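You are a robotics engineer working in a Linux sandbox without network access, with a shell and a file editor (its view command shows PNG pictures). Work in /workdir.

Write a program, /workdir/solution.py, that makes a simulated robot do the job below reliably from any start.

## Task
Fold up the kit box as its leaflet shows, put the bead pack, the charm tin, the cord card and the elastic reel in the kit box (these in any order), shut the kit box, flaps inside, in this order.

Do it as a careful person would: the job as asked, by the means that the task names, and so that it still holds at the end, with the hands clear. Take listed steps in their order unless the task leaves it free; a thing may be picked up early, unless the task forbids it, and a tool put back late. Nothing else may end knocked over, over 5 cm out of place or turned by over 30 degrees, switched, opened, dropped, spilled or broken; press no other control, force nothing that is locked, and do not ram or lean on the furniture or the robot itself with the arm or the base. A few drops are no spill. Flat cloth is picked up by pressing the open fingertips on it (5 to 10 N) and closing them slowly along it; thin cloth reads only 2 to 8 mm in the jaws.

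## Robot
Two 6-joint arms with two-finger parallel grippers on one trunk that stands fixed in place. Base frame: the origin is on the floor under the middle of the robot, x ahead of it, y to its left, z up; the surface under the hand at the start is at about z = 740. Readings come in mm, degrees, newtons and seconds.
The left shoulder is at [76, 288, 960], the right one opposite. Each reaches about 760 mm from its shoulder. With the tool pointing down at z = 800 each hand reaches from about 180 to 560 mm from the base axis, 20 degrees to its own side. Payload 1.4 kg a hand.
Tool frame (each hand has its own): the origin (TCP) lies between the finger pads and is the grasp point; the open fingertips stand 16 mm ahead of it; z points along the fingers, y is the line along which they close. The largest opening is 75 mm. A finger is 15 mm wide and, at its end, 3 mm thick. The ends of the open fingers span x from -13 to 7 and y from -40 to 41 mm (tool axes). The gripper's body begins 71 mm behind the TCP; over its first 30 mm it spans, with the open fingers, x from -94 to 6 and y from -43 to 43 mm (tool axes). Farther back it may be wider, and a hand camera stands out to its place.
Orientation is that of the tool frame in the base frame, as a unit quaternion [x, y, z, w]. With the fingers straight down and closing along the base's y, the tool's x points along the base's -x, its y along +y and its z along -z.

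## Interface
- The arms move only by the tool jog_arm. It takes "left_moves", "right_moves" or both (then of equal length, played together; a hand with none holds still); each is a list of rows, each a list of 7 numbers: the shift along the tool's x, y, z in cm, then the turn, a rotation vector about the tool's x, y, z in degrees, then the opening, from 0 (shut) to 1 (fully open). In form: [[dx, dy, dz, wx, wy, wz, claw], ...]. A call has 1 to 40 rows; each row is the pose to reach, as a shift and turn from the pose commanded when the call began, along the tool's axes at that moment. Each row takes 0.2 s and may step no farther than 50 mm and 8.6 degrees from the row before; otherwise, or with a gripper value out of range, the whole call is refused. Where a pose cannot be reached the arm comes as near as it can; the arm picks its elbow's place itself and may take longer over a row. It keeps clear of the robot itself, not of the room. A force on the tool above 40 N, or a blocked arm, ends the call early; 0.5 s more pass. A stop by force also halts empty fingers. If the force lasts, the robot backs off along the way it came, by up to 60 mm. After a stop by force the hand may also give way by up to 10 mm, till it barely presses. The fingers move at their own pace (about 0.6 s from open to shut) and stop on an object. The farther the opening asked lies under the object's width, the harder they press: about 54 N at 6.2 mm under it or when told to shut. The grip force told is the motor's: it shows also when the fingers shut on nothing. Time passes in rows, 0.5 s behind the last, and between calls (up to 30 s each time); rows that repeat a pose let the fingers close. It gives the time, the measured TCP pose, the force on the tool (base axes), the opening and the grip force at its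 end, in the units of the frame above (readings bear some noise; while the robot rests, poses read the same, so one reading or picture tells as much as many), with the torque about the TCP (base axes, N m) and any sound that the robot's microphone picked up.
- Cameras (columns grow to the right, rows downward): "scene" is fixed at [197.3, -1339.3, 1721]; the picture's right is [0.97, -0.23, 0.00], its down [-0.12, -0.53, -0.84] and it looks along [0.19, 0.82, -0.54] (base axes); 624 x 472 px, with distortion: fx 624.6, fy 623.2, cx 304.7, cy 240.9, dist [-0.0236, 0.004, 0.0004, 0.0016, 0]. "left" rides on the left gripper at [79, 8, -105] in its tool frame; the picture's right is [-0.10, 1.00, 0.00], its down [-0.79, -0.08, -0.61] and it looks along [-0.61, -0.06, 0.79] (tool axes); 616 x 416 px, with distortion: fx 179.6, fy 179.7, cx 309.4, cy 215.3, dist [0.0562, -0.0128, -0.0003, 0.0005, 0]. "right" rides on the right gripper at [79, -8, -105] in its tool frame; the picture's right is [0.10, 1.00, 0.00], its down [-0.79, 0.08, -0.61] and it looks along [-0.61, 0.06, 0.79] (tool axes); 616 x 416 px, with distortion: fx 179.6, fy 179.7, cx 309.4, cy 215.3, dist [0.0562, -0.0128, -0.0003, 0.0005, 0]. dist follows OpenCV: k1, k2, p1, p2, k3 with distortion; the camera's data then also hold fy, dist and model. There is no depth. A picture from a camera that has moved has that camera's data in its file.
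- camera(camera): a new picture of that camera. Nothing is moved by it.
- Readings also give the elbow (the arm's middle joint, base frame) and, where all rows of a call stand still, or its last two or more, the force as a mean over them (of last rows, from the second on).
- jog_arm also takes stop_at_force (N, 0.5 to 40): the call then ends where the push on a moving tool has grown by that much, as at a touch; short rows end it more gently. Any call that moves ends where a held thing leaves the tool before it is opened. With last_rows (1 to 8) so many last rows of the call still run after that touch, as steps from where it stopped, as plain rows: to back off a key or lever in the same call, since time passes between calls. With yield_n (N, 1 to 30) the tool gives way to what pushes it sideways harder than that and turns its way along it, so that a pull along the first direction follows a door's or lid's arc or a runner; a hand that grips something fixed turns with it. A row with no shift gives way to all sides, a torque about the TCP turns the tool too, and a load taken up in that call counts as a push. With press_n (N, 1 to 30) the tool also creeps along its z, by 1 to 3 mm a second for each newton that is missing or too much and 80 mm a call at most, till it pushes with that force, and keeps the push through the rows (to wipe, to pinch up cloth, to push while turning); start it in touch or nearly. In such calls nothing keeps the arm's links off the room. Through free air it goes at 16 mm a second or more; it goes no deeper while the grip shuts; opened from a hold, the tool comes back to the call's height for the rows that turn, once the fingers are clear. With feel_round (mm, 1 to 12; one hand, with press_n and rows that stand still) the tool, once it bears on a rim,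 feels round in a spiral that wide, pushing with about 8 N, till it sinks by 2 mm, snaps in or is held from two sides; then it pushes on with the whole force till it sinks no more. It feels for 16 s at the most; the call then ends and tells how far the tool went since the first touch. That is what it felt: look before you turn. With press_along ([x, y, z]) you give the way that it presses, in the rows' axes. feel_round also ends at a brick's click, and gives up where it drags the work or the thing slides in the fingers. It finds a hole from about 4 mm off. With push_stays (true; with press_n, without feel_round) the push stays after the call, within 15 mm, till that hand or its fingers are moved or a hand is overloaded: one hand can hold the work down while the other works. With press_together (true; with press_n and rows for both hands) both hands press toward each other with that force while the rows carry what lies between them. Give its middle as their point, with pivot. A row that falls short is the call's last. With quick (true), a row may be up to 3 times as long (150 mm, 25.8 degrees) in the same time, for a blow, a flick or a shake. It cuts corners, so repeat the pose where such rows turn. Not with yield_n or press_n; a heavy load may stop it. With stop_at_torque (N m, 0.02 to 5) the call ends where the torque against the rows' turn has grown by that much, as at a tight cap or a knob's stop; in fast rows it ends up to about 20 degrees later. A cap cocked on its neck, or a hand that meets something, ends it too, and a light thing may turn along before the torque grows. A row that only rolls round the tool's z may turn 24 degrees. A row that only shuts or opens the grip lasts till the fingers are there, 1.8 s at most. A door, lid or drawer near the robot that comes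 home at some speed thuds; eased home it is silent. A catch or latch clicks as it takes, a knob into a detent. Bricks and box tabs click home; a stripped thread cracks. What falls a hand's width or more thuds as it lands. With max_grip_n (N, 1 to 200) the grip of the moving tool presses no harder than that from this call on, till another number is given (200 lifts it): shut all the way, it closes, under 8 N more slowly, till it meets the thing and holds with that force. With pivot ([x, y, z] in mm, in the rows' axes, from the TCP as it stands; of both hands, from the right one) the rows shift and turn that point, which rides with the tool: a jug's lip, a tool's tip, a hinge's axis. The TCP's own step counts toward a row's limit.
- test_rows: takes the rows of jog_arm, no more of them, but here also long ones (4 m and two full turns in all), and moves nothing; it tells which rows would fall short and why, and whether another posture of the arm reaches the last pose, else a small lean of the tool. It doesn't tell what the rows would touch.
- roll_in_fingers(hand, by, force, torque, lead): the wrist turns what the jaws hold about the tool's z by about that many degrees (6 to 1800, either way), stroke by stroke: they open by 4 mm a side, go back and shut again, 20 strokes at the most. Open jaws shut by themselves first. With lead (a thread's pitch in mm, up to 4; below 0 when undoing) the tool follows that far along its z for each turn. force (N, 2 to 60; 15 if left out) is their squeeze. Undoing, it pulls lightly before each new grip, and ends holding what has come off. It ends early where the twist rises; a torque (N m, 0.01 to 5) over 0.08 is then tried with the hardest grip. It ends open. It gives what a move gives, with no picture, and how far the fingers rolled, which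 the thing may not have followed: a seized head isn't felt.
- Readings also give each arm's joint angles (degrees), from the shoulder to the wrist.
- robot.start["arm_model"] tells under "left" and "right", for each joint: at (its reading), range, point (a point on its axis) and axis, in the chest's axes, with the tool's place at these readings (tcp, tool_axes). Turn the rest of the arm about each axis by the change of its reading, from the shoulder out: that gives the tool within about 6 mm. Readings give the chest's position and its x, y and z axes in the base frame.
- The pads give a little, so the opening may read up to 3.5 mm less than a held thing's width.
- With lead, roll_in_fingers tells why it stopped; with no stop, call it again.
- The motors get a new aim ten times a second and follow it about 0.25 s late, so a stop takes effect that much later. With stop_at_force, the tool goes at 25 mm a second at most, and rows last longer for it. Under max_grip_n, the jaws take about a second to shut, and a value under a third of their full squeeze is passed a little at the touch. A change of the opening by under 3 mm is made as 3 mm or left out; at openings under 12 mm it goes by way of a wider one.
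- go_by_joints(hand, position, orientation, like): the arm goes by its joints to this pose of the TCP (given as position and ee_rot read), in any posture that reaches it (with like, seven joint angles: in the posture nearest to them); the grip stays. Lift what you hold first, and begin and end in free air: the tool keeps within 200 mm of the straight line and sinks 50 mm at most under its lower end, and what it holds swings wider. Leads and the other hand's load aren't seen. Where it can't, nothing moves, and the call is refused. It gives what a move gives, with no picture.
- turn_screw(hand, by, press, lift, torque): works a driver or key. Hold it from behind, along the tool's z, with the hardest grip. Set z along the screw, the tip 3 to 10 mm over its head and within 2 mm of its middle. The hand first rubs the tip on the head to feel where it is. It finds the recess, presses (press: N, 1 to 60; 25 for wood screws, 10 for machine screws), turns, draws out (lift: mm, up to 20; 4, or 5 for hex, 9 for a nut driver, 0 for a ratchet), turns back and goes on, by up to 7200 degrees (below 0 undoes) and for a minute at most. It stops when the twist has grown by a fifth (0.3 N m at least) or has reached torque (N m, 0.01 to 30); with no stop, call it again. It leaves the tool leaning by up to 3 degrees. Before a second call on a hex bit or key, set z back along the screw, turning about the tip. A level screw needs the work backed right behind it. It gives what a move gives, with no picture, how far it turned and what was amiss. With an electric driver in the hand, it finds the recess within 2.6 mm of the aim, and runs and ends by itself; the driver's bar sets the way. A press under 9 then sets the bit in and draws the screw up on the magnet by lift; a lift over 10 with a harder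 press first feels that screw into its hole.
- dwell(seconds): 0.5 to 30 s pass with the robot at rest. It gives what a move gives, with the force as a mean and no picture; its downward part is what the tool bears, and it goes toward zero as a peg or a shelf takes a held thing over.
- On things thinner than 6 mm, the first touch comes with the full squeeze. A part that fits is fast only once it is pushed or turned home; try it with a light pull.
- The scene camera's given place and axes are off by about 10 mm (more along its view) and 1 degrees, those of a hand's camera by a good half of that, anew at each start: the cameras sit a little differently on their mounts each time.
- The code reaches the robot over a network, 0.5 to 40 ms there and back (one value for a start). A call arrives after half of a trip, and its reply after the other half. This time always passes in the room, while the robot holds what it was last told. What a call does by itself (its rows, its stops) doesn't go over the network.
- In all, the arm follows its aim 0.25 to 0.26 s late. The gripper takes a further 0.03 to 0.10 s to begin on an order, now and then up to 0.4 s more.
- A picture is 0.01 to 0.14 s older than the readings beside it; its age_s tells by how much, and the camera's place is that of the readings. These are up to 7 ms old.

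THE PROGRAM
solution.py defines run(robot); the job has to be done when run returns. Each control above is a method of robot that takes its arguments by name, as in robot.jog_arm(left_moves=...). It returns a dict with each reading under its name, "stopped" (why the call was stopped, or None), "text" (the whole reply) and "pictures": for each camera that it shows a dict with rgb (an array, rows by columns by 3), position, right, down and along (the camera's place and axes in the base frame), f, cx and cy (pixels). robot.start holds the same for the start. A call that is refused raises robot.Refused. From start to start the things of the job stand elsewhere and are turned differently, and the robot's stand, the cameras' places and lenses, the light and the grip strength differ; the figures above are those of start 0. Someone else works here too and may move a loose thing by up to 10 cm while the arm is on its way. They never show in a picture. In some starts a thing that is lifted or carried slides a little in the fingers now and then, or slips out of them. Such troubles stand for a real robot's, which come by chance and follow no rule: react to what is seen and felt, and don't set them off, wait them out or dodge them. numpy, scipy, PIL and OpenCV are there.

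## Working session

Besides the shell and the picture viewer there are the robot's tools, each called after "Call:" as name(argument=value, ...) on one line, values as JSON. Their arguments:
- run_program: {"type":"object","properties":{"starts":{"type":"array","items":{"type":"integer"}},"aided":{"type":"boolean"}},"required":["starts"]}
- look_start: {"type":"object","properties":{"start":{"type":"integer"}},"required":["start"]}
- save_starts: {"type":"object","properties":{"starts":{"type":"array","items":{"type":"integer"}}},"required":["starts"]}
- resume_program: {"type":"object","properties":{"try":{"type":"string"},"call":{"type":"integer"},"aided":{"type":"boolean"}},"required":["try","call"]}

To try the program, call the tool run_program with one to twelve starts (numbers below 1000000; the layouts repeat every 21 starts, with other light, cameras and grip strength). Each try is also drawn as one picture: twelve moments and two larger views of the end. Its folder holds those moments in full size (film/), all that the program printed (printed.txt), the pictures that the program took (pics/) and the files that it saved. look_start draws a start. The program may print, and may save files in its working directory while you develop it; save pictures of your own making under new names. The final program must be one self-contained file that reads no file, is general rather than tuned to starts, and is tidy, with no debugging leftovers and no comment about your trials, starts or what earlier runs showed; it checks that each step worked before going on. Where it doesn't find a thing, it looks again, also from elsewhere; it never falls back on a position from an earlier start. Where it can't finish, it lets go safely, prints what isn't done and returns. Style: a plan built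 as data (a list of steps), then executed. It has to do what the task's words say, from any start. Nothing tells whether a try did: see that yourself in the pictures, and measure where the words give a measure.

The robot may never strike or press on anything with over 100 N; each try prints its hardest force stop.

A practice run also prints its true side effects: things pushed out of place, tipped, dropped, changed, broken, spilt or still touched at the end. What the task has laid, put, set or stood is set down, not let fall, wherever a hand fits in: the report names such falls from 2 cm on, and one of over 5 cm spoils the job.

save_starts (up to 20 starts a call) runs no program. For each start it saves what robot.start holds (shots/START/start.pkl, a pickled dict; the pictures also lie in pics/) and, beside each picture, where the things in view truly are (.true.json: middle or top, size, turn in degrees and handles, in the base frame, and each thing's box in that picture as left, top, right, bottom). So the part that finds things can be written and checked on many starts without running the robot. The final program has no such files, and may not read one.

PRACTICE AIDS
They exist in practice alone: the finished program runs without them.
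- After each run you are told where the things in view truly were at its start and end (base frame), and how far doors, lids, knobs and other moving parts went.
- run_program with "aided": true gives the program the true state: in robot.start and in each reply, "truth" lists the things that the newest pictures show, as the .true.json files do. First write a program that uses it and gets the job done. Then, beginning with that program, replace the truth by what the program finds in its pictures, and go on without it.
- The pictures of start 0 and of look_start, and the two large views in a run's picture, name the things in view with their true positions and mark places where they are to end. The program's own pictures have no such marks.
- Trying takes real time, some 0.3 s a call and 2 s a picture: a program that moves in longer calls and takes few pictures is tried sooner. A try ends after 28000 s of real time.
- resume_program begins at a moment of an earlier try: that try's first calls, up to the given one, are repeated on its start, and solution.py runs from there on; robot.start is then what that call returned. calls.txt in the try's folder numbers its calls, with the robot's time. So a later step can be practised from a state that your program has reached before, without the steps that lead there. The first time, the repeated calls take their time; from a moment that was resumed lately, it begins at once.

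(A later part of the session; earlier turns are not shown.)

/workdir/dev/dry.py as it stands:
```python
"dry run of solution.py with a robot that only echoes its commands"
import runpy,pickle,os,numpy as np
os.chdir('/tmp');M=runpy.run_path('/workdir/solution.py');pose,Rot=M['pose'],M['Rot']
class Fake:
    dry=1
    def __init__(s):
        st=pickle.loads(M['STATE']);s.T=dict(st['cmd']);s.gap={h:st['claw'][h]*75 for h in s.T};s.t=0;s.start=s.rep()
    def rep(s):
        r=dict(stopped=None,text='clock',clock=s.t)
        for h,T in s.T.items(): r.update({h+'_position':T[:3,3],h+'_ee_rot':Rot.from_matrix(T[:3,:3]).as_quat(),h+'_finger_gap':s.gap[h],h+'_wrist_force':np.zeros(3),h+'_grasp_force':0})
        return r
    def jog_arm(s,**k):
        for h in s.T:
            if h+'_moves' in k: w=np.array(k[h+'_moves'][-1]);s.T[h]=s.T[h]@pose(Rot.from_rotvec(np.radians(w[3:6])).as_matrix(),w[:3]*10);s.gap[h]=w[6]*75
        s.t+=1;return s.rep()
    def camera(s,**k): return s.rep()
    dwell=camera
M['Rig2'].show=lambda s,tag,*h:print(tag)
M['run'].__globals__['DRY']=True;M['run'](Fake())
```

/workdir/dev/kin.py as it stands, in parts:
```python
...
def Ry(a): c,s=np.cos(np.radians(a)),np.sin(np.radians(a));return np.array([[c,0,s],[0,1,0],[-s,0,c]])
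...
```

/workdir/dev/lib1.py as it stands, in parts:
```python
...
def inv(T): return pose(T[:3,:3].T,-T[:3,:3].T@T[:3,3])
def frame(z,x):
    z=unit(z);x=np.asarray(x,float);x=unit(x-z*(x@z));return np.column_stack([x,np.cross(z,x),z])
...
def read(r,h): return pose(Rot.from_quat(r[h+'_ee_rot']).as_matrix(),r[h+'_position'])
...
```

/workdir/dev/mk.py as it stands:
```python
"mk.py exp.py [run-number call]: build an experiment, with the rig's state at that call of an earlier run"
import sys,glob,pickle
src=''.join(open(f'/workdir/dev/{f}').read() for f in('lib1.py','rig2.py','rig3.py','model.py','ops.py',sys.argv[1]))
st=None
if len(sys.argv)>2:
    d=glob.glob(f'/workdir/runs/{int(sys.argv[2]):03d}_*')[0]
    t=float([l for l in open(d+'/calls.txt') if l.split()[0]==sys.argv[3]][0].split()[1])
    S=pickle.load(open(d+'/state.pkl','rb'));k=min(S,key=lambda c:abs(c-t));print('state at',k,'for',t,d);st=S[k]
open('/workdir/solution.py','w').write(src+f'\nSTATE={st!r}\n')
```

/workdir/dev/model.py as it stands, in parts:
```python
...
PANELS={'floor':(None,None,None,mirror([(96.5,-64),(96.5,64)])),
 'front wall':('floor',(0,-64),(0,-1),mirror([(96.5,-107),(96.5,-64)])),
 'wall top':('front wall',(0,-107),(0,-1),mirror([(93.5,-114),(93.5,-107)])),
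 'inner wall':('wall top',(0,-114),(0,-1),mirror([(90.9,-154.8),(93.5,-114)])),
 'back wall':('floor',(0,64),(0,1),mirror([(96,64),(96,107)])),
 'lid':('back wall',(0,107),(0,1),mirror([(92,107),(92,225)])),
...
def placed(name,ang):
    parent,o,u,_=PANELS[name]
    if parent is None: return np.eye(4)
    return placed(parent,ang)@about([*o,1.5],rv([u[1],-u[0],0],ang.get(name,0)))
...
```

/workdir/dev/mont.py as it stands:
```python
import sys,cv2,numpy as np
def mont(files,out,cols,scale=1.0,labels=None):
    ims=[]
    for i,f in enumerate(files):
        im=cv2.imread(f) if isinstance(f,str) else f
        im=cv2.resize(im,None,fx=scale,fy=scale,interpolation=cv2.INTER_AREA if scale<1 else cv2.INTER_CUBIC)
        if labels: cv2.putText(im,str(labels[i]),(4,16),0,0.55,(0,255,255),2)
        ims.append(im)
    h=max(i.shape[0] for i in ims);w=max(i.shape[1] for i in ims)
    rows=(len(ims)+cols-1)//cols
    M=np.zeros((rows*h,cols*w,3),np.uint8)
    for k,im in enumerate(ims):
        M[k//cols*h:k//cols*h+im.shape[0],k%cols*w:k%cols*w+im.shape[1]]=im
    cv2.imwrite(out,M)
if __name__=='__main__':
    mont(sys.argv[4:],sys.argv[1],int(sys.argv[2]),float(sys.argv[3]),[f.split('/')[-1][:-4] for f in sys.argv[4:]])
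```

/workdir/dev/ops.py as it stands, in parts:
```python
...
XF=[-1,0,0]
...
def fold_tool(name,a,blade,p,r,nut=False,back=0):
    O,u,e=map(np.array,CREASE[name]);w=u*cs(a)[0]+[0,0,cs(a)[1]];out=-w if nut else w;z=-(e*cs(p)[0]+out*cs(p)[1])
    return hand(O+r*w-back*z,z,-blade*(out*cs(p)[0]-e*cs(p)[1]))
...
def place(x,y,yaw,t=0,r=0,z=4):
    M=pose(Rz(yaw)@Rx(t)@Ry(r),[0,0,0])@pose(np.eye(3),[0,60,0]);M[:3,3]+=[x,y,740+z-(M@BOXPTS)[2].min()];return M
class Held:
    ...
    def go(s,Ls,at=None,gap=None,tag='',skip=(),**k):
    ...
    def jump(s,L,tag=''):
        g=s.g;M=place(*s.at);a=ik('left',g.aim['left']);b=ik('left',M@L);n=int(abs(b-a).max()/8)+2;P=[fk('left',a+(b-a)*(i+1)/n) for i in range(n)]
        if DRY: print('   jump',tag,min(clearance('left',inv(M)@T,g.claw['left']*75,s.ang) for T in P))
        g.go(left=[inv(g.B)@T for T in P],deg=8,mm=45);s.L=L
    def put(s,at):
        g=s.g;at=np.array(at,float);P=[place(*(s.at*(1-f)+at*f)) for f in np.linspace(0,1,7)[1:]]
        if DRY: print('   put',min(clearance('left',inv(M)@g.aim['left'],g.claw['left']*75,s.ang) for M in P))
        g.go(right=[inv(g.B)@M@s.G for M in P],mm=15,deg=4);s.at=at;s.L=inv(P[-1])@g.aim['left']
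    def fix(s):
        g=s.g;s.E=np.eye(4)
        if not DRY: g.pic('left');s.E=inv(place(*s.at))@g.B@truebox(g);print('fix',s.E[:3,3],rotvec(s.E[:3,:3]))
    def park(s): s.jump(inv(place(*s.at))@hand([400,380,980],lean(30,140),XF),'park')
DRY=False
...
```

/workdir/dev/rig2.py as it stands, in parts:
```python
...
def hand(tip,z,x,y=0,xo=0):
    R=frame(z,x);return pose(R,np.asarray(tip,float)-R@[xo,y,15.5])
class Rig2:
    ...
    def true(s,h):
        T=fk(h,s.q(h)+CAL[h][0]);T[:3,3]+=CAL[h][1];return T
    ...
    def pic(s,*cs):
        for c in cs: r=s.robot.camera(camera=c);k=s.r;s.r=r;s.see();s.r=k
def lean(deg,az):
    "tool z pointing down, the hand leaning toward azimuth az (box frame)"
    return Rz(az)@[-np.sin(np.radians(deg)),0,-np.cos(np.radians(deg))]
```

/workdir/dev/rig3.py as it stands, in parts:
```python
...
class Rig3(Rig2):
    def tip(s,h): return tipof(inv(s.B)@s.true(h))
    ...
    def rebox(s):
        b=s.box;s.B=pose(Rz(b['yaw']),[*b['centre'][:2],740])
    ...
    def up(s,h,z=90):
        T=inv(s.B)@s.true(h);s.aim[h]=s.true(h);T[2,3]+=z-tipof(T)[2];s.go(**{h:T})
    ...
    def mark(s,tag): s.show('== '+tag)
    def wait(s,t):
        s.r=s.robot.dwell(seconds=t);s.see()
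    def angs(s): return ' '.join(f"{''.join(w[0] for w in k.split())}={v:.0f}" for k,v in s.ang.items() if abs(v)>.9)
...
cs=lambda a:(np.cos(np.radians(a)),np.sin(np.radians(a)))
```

View /workdir/v/lay.png

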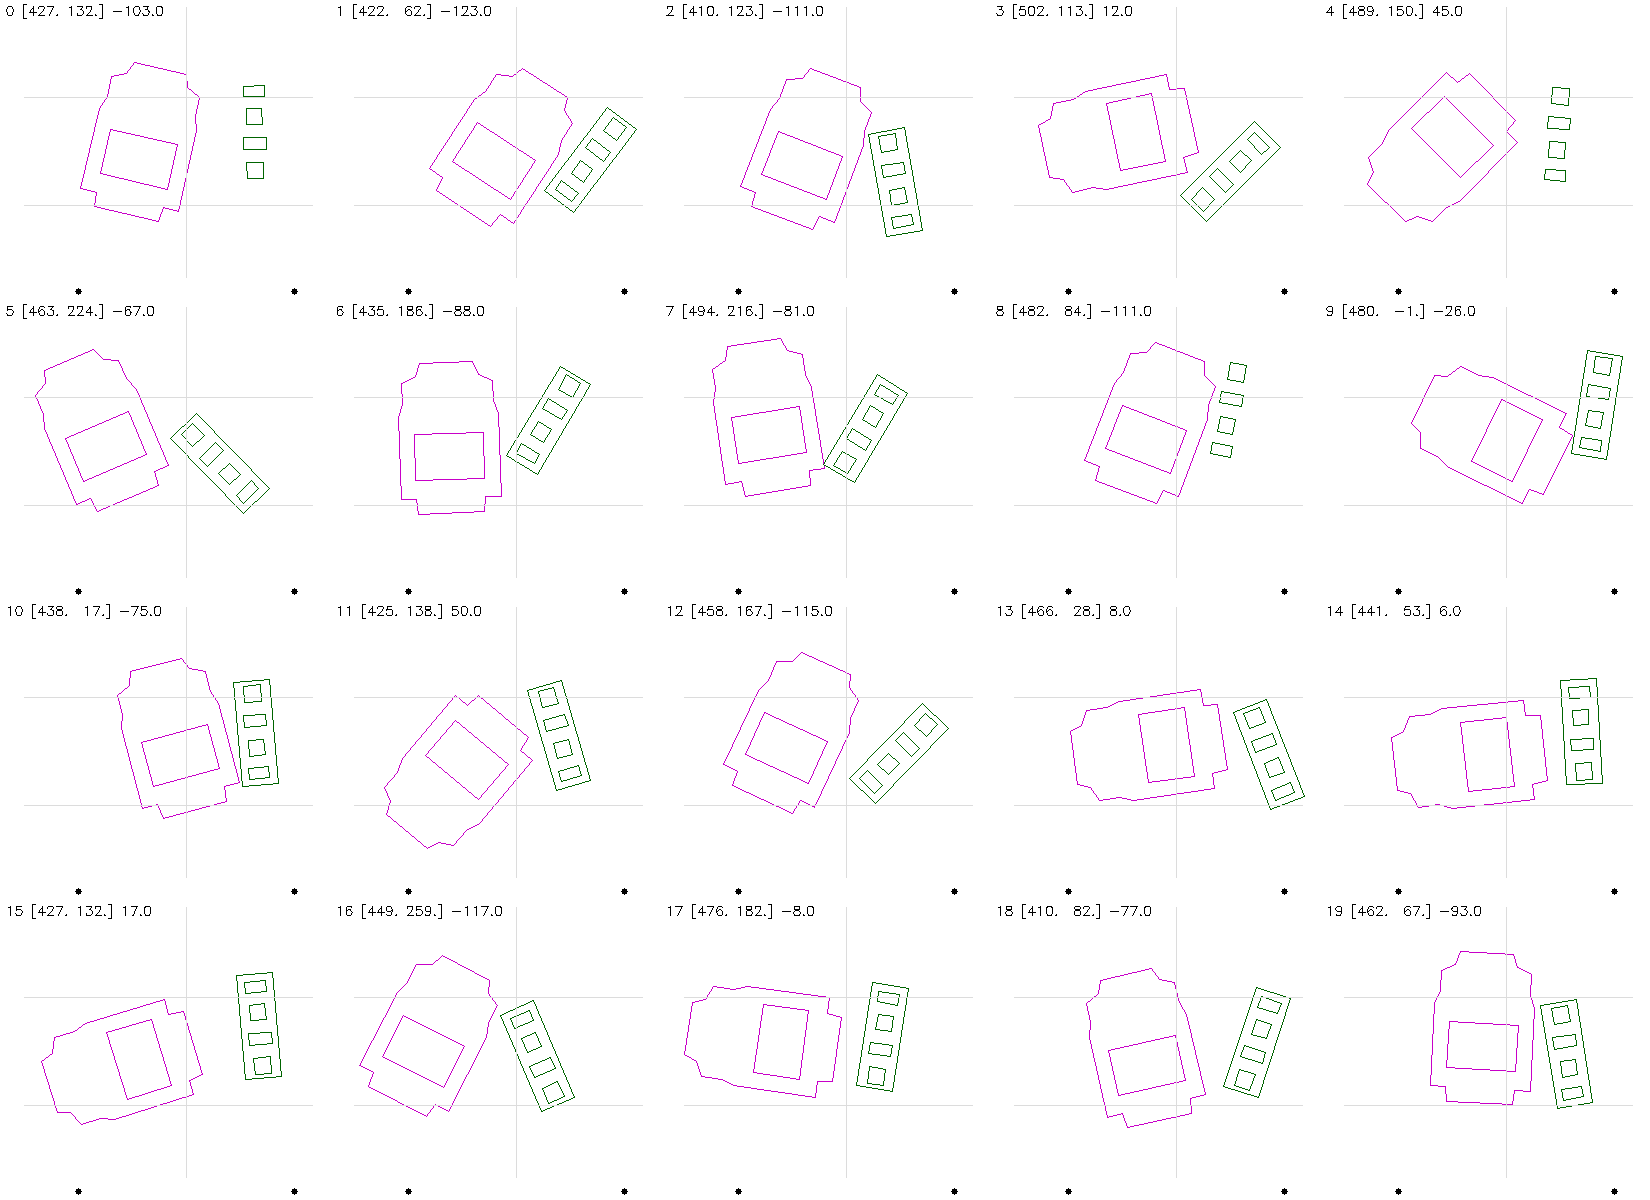

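View /workdir/v/a.png

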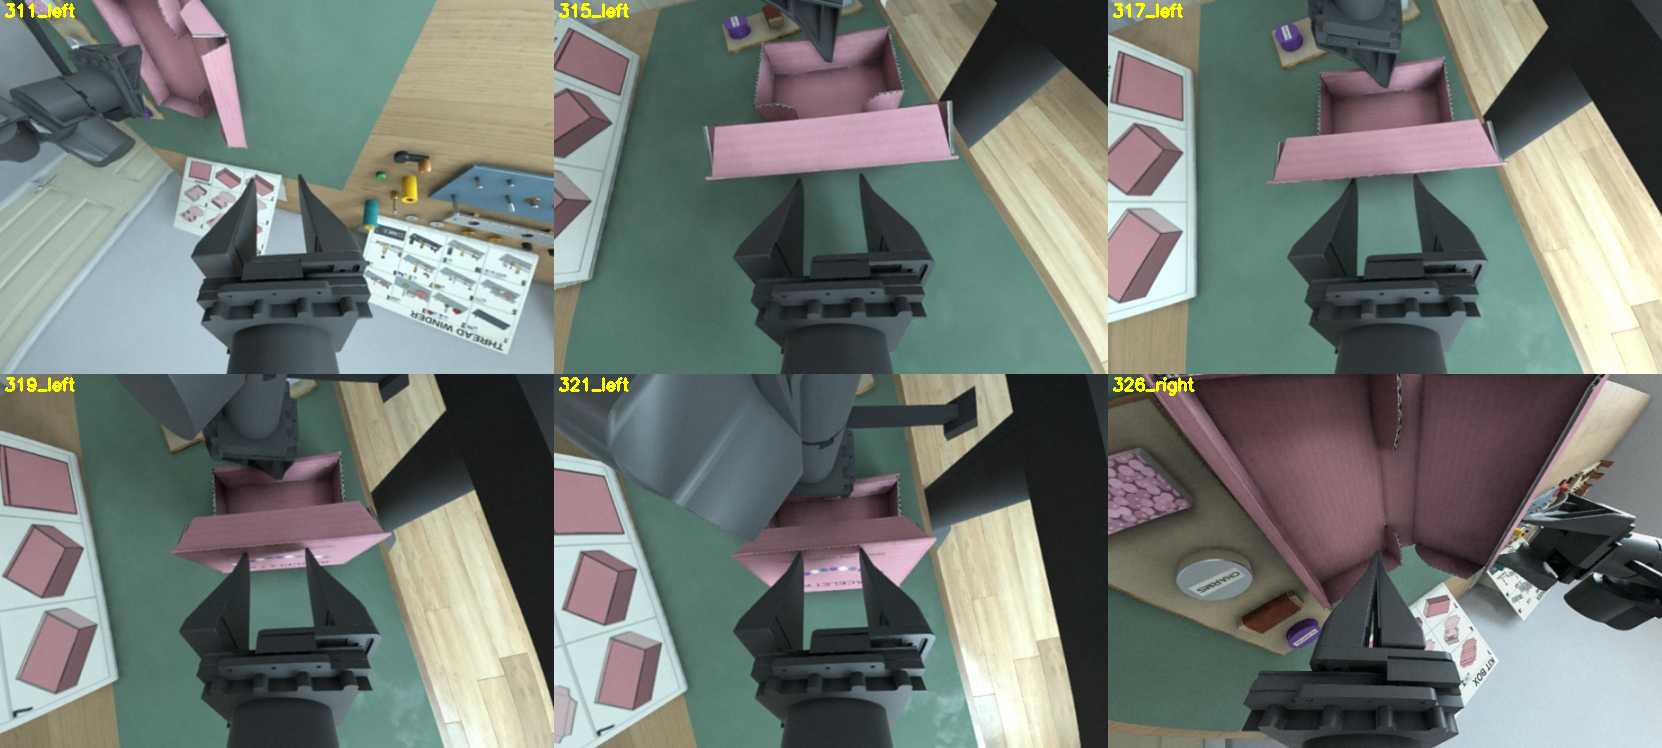

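```bash
cd /workdir; cat > dev/e31.py <<'E'
def run(robot):
    g=Rig3(robot);g.pic('left');g.rebox()
    def P(b,l,ln,r,off=0):
        p=(placed('lid',{'back wall':b,'lid':l})@[0,107+r,-off,1])[:3];return hand(p,lean(ln,90),X,xo=7)
    def rep(t):
        g.pic('left') if not DRY else 0;print(t,'tip',g.tip('left'),'R',g.tip('right'),' '.join(a for a in g.angs().split() if a.split('=')[0] in('bw','l','lf','rlw','llw','rbe','lbe','fw','rs','ls')),(inv(g.B)@[*g.box['centre'],1])[:3],g.box['yaw'],g.box['tilt'])
    g.go(right=inv(g.B)@g.true('right'),claw=dict(right=.4),hold=2);g.up('right',75);g.pic('left');g.rebox()
    Q=lambda z,y=-42:hand([0,y,z],lean(60,270),XF,y=0)
    g.go(right=Q(70),claw=dict(right=0),hold=2);g.go(right=Q(50),mm=6);g.go(right=Q(43),F=dict(right=[0,1,-12]),hold=2);rep('holder');g.pic('right')
    g.go(left=P(16,27,56,150,20),claw=dict(left=.7));g.go(left=P(16,27,55,60,9),mm=12);rep('behind')
    for b,l,ln,r in((30,32,52,58),(45,36,48,58),(60,40,42,58),(75,42,38,60),(88,42,35,62),(91,50,35,64),(91,58,35,66),(91,66,35,68),(91,72,35,68)):
        a=b+l-90;g.go(left=P(b,l,ln,r),right=Q(43),mm=8,F=dict(left=[0,-2.5*cs(a)[0],-2.5*cs(a)[1]],right=[0,2.5,-12]));rep(f'push {b} {l}')
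    g.pic('right');g.mark('entering')
    g.go(right=Q(50),hold=1);g.go(right=[Q(56,-80),hand([0,-85,25],lean(40,270),XF)],mm=10);g.go(right=hand([0,-68,25],lean(40,270),XF),mm=6);rep('backstop');g.pic('right')
    for l in(78,84,90):
        g.go(left=P(91,l,35,68),mm=5,F=dict(left=[0,-1.5,-3.5]));rep(f'push {l}')
    for f in(7,12,18):
        g.go(left=P(90,90,35,68),F=dict(left=[0,-1,-f]),hold=3);rep(f'press {f}')
    g.pic('right');g.mark('pressed')
    g.go(left=P(90,90,35,68,20),mm=4);rep('easing');g.up('left',110);rep('off');g.wait(10);rep('later');g.pic('right')
E
python3 dev/mk.py e31.py 32 256 && python3 dev/dry.py | grep -v "^push\|^press" | cut -c1-150
```

```text
state at 408.8 for 408.8 /workdir/runs/032_start19
holder tip [-59.2 312.6 246.1] R [ -8.1 -63.8  -9.1] fw=91 rs=89 ls=90 rbe=90 bw=16 lbe=88 llw=92 rlw=90 l=27 lf=104 [0. 0. 1.] -9.0 0
  BODY left x 401 z 15
behind tip [  1.6 158.7  45. ] R [ -8.1 -63.8  -9.1] fw=91 rs=89 ls=90 rbe=90 bw=16 lbe=88 llw=92 rlw=90 l=27 lf=104 [0. 0. 1.] -9.0 0
  BODY left x 397 z 22
== entering
backstop tip [-9.3  6.3 45.6] R [ -0.5 -67.7  20.4] fw=91 rs=89 ls=90 rbe=90 bw=16 lbe=88 llw=92 rlw=90 l=27 lf=104 [0. 0. 1.] -9.0 0
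== pressed
easing tip [ 4.3  1.6 67.8] R [ -0.5 -67.7  20.4] fw=91 rs=89 ls=90 rbe=90 bw=16 lbe=88 llw=92 rlw=90 l=27 lf=104 [0. 0. 1.] -9.0 0
off tip [  7.5   1.6 116.1] R [ -0.5 -67.7  20.4] fw=91 rs=89 ls=90 rbe=90 bw=16 lbe=88 llw=92 rlw=90 l=27 lf=104 [0. 0. 1.] -9.0 0
later tip [  7.5   1.6 116.1] R [ -0.5 -67.7  20.4] fw=91 rs=89 ls=90 rbe=90 bw=16 lbe=88 llw=92 rlw=90 l=27 lf=104 [0. 0. 1.] -9.0 0
```

Call:
resume_program(try="032_start19", call=256, aided=true)

```text
start 19: the program ran to its end; ended at 458 s after 56 calls; force stops 0; side effects: kit box front is still touched; kit box lid is still touched; picture: runs/035_start19/film.png
truly, at the start (base frame, mm): kit box middle [462.0, 67.0, 741.0], turned -93.0 degrees; bead pack middle [333.0, -183.0, 754.0], turned -81.0 degrees; kit box inside top [464.0, 67.0, 743.0], turned -93.0 degrees; charm tin middle [402.0, -173.0, 754.0], turned -81.0 degrees; cord card middle [476.0, -162.0, 754.0], turned -81.0 degrees; elastic reel middle [550.0, -151.0, 754.0], turned -81.0 degrees; beige goods board middle [442.0, -167.0, 743.0], turned -81.0 degrees; kit box inner wall middle [327.0, 74.0, 741.0], turned to 0.0 degrees (shut 90.0, open 0.0); kit box wall top middle [351.0, 73.0, 741.0], turned to -0.0 degrees (shut 90.0, open 0.0); kit box front wall middle [376.0, 72.0, 741.0], turned to -0.0 degrees (shut 90.0, open 0.0); kit box right front ear middle [367.0, -46.0, 741.0], turned to -0.0 degrees (shut 90.0, open 0.0); kit box left front ear middle [381.0, 190.0, 741.0], turned to -0.0 degrees (shut 90.0, open 0.0); kit box right side middle [455.0, -51.0, 741.0], turned to 0.0 degrees (shut 90.0, open 0.0); kit box left side middle [469.0, 185.0, 741.0], turned to 0.0 degrees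 (shut 90.0, open 0.0); kit box right back ear middle [540.0, -56.0, 741.0], turned to 0.0 degrees (shut 90.0, open 0.0); kit box back wall middle [548.0, 62.0, 741.0], turned to -0.0 degrees (shut 90.0, open 0.0)
truly, at the end (base frame, mm): kit box middle [401.0, 31.0, 741.0], turned -9.0 degrees; bead pack middle [333.0, -183.0, 754.0], turned -81.0 degrees; charm tin middle [402.0, -173.0, 754.0], turned -81.0 degrees; cord card middle [476.0, -162.0, 754.0], turned -81.0 degrees; elastic reel middle [550.0, -151.0, 754.0], turned -81.0 degrees; kit box front wall middle [391.0, -32.0, 763.0], turned to 89.4 degrees (shut 90.0, open 0.0); kit box inner wall middle [392.0, -25.0, 764.0], turned to 97.0 degrees (shut 90.0, open 0.0); kit box wall top middle [391.0, -29.0, 785.0], turned to 81.9 degrees (shut 90.0, open 0.0); kit box lid flap middle [398.0, 15.0, 850.0], turned to 102.6 degrees (shut 90.0, open 0.0); kit box lid middle [407.0, 66.0, 824.0], turned to 63.7 degrees (shut 90.0, open 0.0); kit box left lid wing middle [315.0, 68.0, 814.0], turned to 92.5 degrees (shut 90.0, open 0.0); kit box right lid wing middle [495.0, 38.0, 814.0], turned to 89.8 degrees (shut 90.0, open 0.0); kit box back wall middle [413.0, 101.0, 762.0], turned to 72.2 degrees (shut 90.0, open 0.0); kit box right side middle [496.0, 15.0, 763.0], turned to 89.5 degrees (shut 90.0, open 0.0); kit box left side middle [306.0, 47.0, 763.0], turned to 90.2 degrees (shut 90.0, open 0.0); kit box left back ear middle [340.0, 104.0, 763.0], turned to 88.4 degrees (shut 90.0, open 0.0)
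truly, parts that move: kit box inner wall turns from 90 (shut) to 0 (open) degrees: 0 at the start, 0 to 100.4 on the way, 97 at the end; kit box wall top turns from 90 (shut) to 0 (open) degrees: -0 at the start, -0 to 81.9 on the way, 81.9 at the end; kit box front wall turns from 90 (shut) to 0 (open) degrees: -0 at the start, -0 to 90.6 on the way, 89.4 at the end; kit box right front ear turns from 90 (shut) to 0 (open) degrees: -0 at the start, -0 to 90.1 on the way, 90.1 at the end; kit box left front ear turns from 90 (shut) to 0 (open) degrees: -0 at the start, -0 to 90.1 on the way, 90.1 at the end; kit box right side turns from 90 (shut) to 0 (open) degrees: 0 at the start, 0 to 89.5 on the way, 89.5 at the end; kit box left side turns from 90 (shut) to 0 (open) degrees: 0 at the start, 0 to 90.2 on the way, 90.2 at the end; kit box right back ear turns from 90 (shut) to 0 (open) degrees: 0 at the start, 0 to 91.3 on the way, 90 at the end
tip [-1.4 54.  89.4] R [ -3.6 -50.7  40. ] fw=91 rs=89 ls=90 rbe=90 bw=67 lbe=88 llw=92 rlw=90 l=54 lf=103 [0. 0. 1.] -9.0 0
push 88 42 tip [-1.8 33.  84.9] R [ -3.6 -50.7  40. ] fw=91 rs=89 ls=90 rbe=90 bw=82 lbe=89 llw=92 rlw=90 l=52 lf=103 [0. 0. 1.] -9.0 0
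push 91 50 tip [-2.  19.9 77.7] R [ -3.6 -50.7  40. ] fw=91 rs=89 ls=90 rbe=90 bw=91 lbe=90 llw=92 rlw=90 l=52 lf=103 [0. 0. 1.] -9.0 0
push 91 58 tip [-2.2 15.7 72.2] R [ -3.6 -50.6  40. ] fw=91 rs=89 ls=90 rbe=90 bw=91 lbe=90 llw=92 rlw=90 l=60 lf=103 [0. 0. 1.] -9.0 0
push 91 66 tip [-2.  11.8 65. ] R [ -3.5 -50.6  40. ] fw=91 rs=89 ls=90 rbe=90 bw=91 lbe=90 llw=92 rlw=90 l=69 lf=103 [0. 0. 1.] -9.0 0
push 91 72 tip [-2.  11.5 64.3] R [ -3.5 -50.7  39.9] fw=91 rs=89 ls=90 rbe=91 bw=91 lbe=91 llw=92 rlw=90 l=69 lf=103 [0. 0. 1.] -9.0 0
== entering t434 | iw=97 wt=82 fw=91 rfe=90 lfe=90 rs=89 ls=90 rbe=91 bw=91 lbe=91 llw=92 rlw=90 l=69 lf=103 | [0. 0. 1.] -9.0 
backstop tip [-2.4  1.9 62.8] R [  1.  -78.8  16.4] fw=89 rs=89 ls=90 rbe=90 bw=91 lbe=90 llw=92 rlw=90 l=72 lf=102 [ -0.1 -12.2   1. ] -11.0 0
push 78 tip [-2.8  0.1 51.7] R [  1.  -78.8  16.5] fw=89 rs=89 ls=90 rbe=90 bw=91 lbe=90 llw=92 rlw=90 l=86 lf=102 [ -0.1 -12.2   1. ] -11.0 0
push 84 tip [-3.  -0.2 46.6] R [  1.  -78.7  16.5] fw=89 rs=89 ls=90 rbe=90 bw=91 lbe=90 llw=92 rlw=90 l=92 lf=102 [ -0.1 -12.2   1. ] -11.0 0
push 90 tip [-2.6 -1.4 45.2] R [  1.1 -78.6  16.5] fw=89 rs=89 ls=90 rbe=90 bw=91 lbe=90 llw=92 rlw=90 l=93 lf=102 [ -0.1 -12.2   1. ] -11.0 0
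press 7 tip [-2.6 -0.4 44.1] R [  1.1 -78.5  16.4] fw=89 rs=89 ls=90 rbe=90 bw=91 lbe=90 llw=92 rlw=90 l=93 lf=102 [ -0.1 -12.2   1. ] -11.0 0
press 12 tip [-3.  -0.  42.7] R [  1.1 -78.5  16.3] fw=89 rs=89 ls=90 rbe=90 bw=91 lbe=90 llw=92 rlw=90 l=93 lf=102 [ -0.1 -12.2   1. ] -11.0 0
press 18 tip [-3.6  0.4 41. ] R [  1.2 -78.5  16.3] fw=89 rs=89 ls=90 rbe=90 bw=91 lbe=90 llw=92 rlw=90 l=93 lf=102 [ -0.1 -12.2   1. ] -11.0 0
== pressed t445 | iw=97 wt=82 fw=89 rfe=90 lfe=90 rs=89 ls=90 rbe=90 bw=91 lbe=90 llw=92 rlw=90 l=93 lf=102 | [ -0.1 -12.2   1. ] -11.0 
easing tip [-1.3 -0.3 62. ] R [  1.3 -78.6  16.3] fw=89 rs=89 ls=90 rbe=90 bw=88 lbe=89 llw=92 rlw=90 l=78 lf=103 [ -0.1 -12.2   1. ] -11.0 0
off tip [ -3.4   0.4 107.8] R [  1.3 -78.6  16.2] fw=89 rs=90 ls=90 rbe=90 bw=72 lbe=89 llw=92 rlw=90 l=64 lf=103 [ -1.1 -12.3   1. ] -9.0 0
later tip [ -2.8  -0.3 108.6] R [  1.4 -78.4  16. ] fw=89 rs=90 ls=90 rbe=90 bw=72 lbe=89 llw=92 rlw=90 l=64 lf=103 [ -1.1 -12.3   1. ] -9.0 0
```

```bash
cd /workdir; cat runs/035*/printed.txt | cut -c1-200 | head -8; python3 dev/mont.py v/a.png 2 1.3 $(ls runs/035*/pics/*right.png) $(ls runs/035*/pics/*left.png | tail -4 | head -1) $(ls runs/035*/pics/*left.png | tail -1)
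```

```text
holder tip [-55.9 331.6 239. ] R [ -3.  -51.5  40.1] fw=91 rs=89 ls=90 rbe=90 bw=15 lbe=88 llw=92 rlw=90 l=27 lf=104 [0. 0. 1.] -9.0 0
  BODY left x 396 z 15
behind tip [ -2.8 159.   39. ] R [ -2.7 -51.7  40. ] fw=91 rs=89 ls=90 rbe=90 bw=15 lbe=88 llw=92 rlw=90 l=26 lf=103 [0. 0. 1.] -9.0 0
  BODY left x 392 z 22
push 30 32 tip [ -0.1 130.   68.7] R [ -3.6 -50.8  40. ] fw=91 rs=89 ls=90 rbe=90 bw=28 lbe=88 llw=92 rlw=90 l=37 lf=103 [0. 0. 1.] -9.0 0
push 45 36 tip [ -1.2 106.1  83.5] R [ -3.6 -50.8  40. ] fw=91 rs=89 ls=90 rbe=90 bw=37 lbe=88 llw=92 rlw=90 l=49 lf=103 [0. 0. 1.] -9.0 0
push 60 40 tip [-1.4 80.5 90.7] R [ -3.6 -50.8  40. ] fw=91 rs=89 ls=90 rbe=90 bw=50 lbe=88 llw=92 rlw=90 l=54 lf=103 [0. 0. 1.] -9.0 0
push 75 42 tip [-1.4 54.  89.4] R [ -3.6 -50.7  40. ] fw=91 rs=89 ls=90 rbe=90 bw=67 lbe=88 llw=92 rlw=90 l=54 lf=103 [0. 0. 1.] -9.0 0
```

View /workdir/v/a.png

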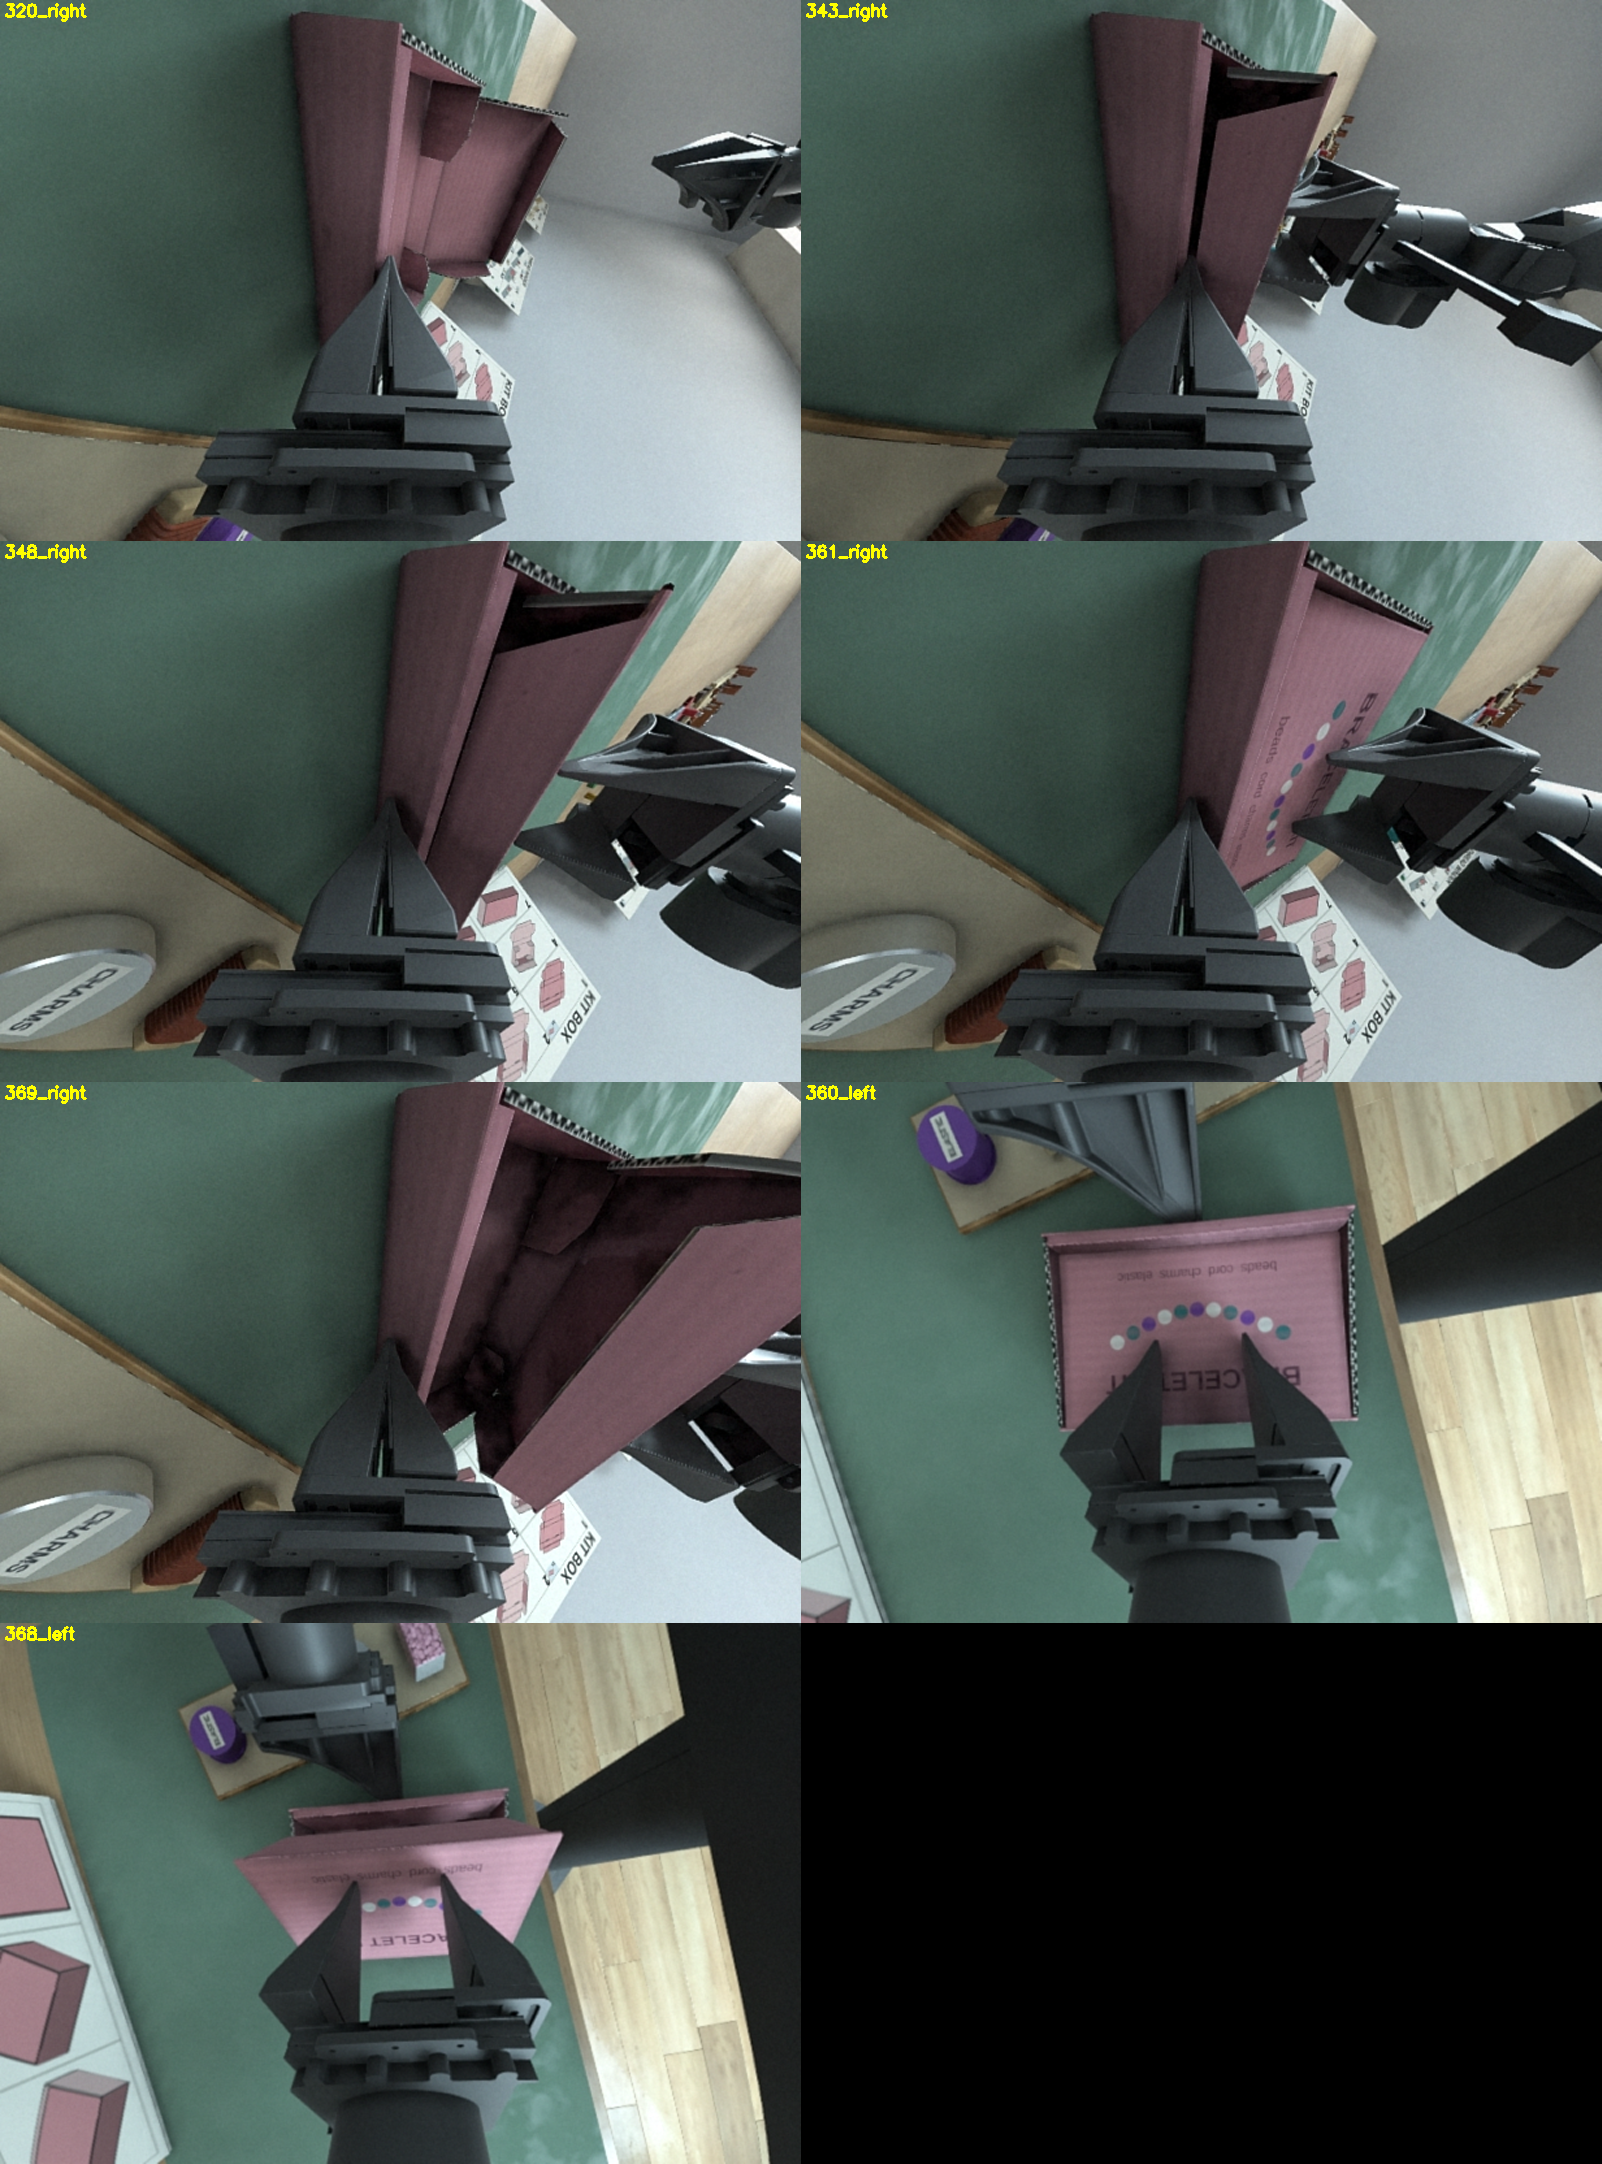

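```bash
cd /workdir
cat > dev/e32.py <<'E'
def run(robot):
    g=Rig3(robot)
    R=Ry(-12)@frame([0,0,-1],XF);G=lambda z:hand([0,-60.5,z],R[:,2],R[:,0])
    ang={k:90 for k in PANELS if 'side' in k or 'ear' in k or 'wing' in k or k in('front wall','wall top','inner wall')}
    H=Held(g,G(20),[455,15,35,40,-15],ang);name='flap';top=105
    F=lambda a,r=19,back=0:fold_tool(name,a,-1,126,r,back=back)
    g.claw['left']=.8;H.put([360,0,-20,34,20]);H.jump(F(15,55,30));H.fix();H.go([F(15,45),F(15)],tag='over',mm=12);H.go(F(15),gap=0,hold=3,tag='pinched',skip=[name])
    H.go([F(a) for a in np.linspace(15,top,7)[1:]],[360,0,-20,20,20],hold=1,mm=10,tag='folded',skip=[name]);H.go([F(a) for a in np.linspace(top,50,5)[1:]],tag='back',skip=[name]);a=H.ang[name]=50
    H.go(F(a),gap=22,hold=1);H.go(F(a,45,35),tag='off',mm=15);H.park();H.put([420,30,-10,45,0]);g.claw['left']=0
    def U(b,l,th,r=95,off=0): return hand((placed('lid',{'back wall':b,'lid':l})@[0,107+r,-off,1])[:3],lean(90-th,90),XF,y=0)
    H.jump(U(0,0,-22,190,60));H.go(U(0,0,-22,95,20),tag='under');H.go([U(0,0,-22)],mm=10,tag='touch',skip=['lid'])
    H.go([U(10,12,-2,90),U(20,25,20,85)],[420,30,-10,0,0],mm=12,tag='lowered',skip=PANELS)
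    g.go(right=inv(g.B)@place(420,30,-10,0,0,0)@G(20),F=dict(right=[0,0,-5]))
    H.go([U(35,35,30,70),U(55,35,40,60),U(75,30,45,55),U(88,25,45,50)],mm=12,hold=10,tag='up',skip=PANELS)
    H.go([U(70,25,40,55),U(45,18,30,55,10),U(40,15,28,130,30)],mm=15,tag='down',skip=PANELS)
    g.go(right=inv(g.B)@g.true('right'),claw=dict(right=.4),hold=2);g.up('right',75);g.pic('left');g.mark('lid ready')
E
python3 dev/mk.py e32.py 31 228 && python3 dev/dry.py | cut -c1-150
```

```text
state at 351.2 for 351.2 /workdir/runs/031_start19
   put (88, 'flap[  7. -33.  16.]')
   jump  (44, 'flap[ 7. 30. 16.]')
   over slack q4 31 clear (19, 'flap[ 7. 30. 16.]')
   pinched slack q4 38 clear (13, 'lid[ 7.  0. 16.]')
   folded slack q4 35 clear (12, 'lid[ 7. -3. 16.]')
   back slack q4 39 clear (12, 'lid[ 7. -3. 16.]')
    slack q4 39 clear (9, 'flap[ -3. -11.  16.]')
   off slack q4 26 clear (9, 'flap[ -3. -11.  16.]')
   jump park (45, 'flap[  7. -14.  16.]')
   put (99, '')
   jump  (99, '')
  UNREACHABLE left [-24.9  25.5  63.2  91.2  55.3 -29.2]
  UNREACHABLE left [-24.6  29.1  56.4  98.1  53.9 -31.5]
  UNREACHABLE left [-24.3  32.7  49.9 104.8  52.5 -33.7]
  UNREACHABLE left [-24.   36.   43.8 111.4  51.  -36. ]
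  UNREACHABLE left [-23.8  39.   38.3 117.6  49.6 -38.2]
  UNREACHABLE left [-23.5  41.5  33.9 123.3  48.2 -40.5]
  UNREACHABLE left [-23.2  43.1  31.4 128.   46.7 -42.8]
  UNREACHABLE left [-22.9  43.3  31.6 131.3  45.3 -45. ]
  UNREACHABLE left [-22.6  42.3  34.3 133.3  43.8 -47.3]
  UNREACHABLE left [-22.4  40.4  38.9 134.4  42.4 -49.5]
  UNREACHABLE left [-22.1  38.   44.5 135.   41.  -51.8]
  UNREACHABLE left [-21.9  35.3  50.7 135.2  39.5 -54.1]
  UNREACHABLE left [-21.6  32.5  57.3 135.3  38.1 -56.3]
  UNREACHABLE left [-21.4  29.5  64.  135.2  36.7 -58.6]
  UNREACHABLE left [-19.8  32.1  64.8 130.6  35.5 -57. ]
  UNREACHABLE left [-18.4  35.   64.8 126.4  34.4 -55.4]
  UNREACHABLE left [-17.1  38.3  64.2 122.6  33.4 -53.9]
  UNREACHABLE left [-15.8  41.9  62.8 119.1  32.5 -52.4]
  UNREACHABLE left [-14.7  45.8  60.7 116.1  31.7 -50.9]
  UNREACHABLE left [-13.6  50.1  57.7 113.5  30.9 -49.5]
  UNREACHABLE left [-12.6  54.8  53.8 111.6  30.2 -48.1]
  UNREACHABLE left [-11.7  60.1  48.6 110.4  29.6 -46.8]
  UNREACHABLE left [-10.8  66.2  41.5 110.3  29.  -45.5]
   under slack q4 -27 clear (17, 'lid[ 7. -3. 16.]')
  UNREACHABLE left [-10.   64.4  43.3 109.3  28.5 -44.2]
  UNREACHABLE left [ -9.1  62.6  44.8 108.3  28.  -42.9]
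   touch slack q4 -25 clear (1, 'flap[ 7. -8. -5.]')
  UNREACHABLE left [ -9.7  64.   44.  108.9  28.1 -44.1]
  UNREACHABLE left [-10.2  65.5  43.1 109.5  28.2 -45.3]
  UNREACHABLE left [-10.7  67.   42.1 110.   28.3 -46.4]
  UNREACHABLE left [-11.2  68.6  40.9 110.7  28.4 -47.6]
  UNREACHABLE left [-11.6  70.2  39.7 111.4  28.5 -48.6]
  UNREACHABLE left [-12.1  71.9  38.2 112.2  28.6 -49.7]
  UNREACHABLE left [-12.5  73.7  36.6 113.   28.7 -50.7]
  UNREACHABLE left [-12.9  75.6  34.7 114.   28.8 -51.7]
  UNREACHABLE left [-13.1  76.8  34.1 113.6  28.9 -52. ]
  UNREACHABLE left [-13.3  78.2  33.3 113.4  29.1 -52.4]
  UNREACHABLE left [-13.5  79.5  32.5 113.2  29.1 -52.7]
  UNREACHABLE left [-13.7  80.9  31.5 113.   29.2 -53. ]
  UNREACHABLE left [-13.8  82.3  30.5 112.9  29.3 -53.2]
  UNREACHABLE left [-13.9  83.7  29.3 112.9  29.3 -53.5]
  UNREACHABLE left [-14.   85.2  28.  112.9  29.4 -53.7]
  UNREACHABLE left [-14.1  86.9  26.4 113.1  29.4 -53.9]
   lowered slack q4 -37 clear (99, '')
  UNREACHABLE left [-12.7  78.6  39.7 102.7  29.9 -48.8]
  UNREACHABLE left [-11.1  72.7  48.1  95.   30.7 -43.7]
  UNREACHABLE left [ -9.5  67.7  54.6  88.4  31.7 -38.8]
   up slack q4 2 clear (99, '')
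  UNREACHABLE left [-11.2  68.6  51.1  91.2  34.1 -39.7]
  UNREACHABLE left [-12.6  70.4  46.3  96.   34.5 -41.9]
  UNREACHABLE left [-13.9  72.6  40.7 101.2  35.1 -44. ]
  UNREACHABLE left [-15.2  75.7  33.5 107.1  35.6 -46. ]
  UNREACHABLE left [-16.4  81.   21.6 115.3  36.2 -47.9]
   down slack q4 -39 clear (99, '')
== lid ready
```

```bash
cd /workdir; python3 - <<'E'
s=open('dev/e32.py').read()
s=s.replace("def U(b,l,th,r=95,off=0): return hand((placed('lid',{'back wall':b,'lid':l})@[0,107+r,-off,1])[:3],lean(90-th,90),XF,y=0)",
"def U(b,l,th,r=95,off=0):\n        R=frame(lean(90-th,90),XF)@Ry(-33);return hand((placed('lid',{'back wall':b,'lid':l})@[0,107+r,-off,1])[:3],R[:,2],R[:,0],xo=7)")
s=s.replace("[420,30,-10,","[420,30,0,").replace("place(420,30,-10,","place(420,30,0,").replace("U(40,15,28,130,30)","U(40,15,28,130,20)")
open('dev/e32.py','w').write(s)
E
python3 dev/mk.py e32.py 31 228 && python3 dev/dry.py | cut -c1-150 | tail -n +10 | head -40
```

```text
state at 351.2 for 351.2 /workdir/runs/031_start19
   put (99, '')
   jump  (92, 'lid[ 7. -3. 16.]')
   under slack q5 24 clear (17, 'lid[ 7. -3. 16.]')
   touch slack q5 26 clear (1, 'flap[  7.  -9. -12.]')
   lowered slack q5 19 clear (99, '')
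   up slack q5 32 clear (99, '')
   down slack q5 24 clear (99, '')
== lid ready
```

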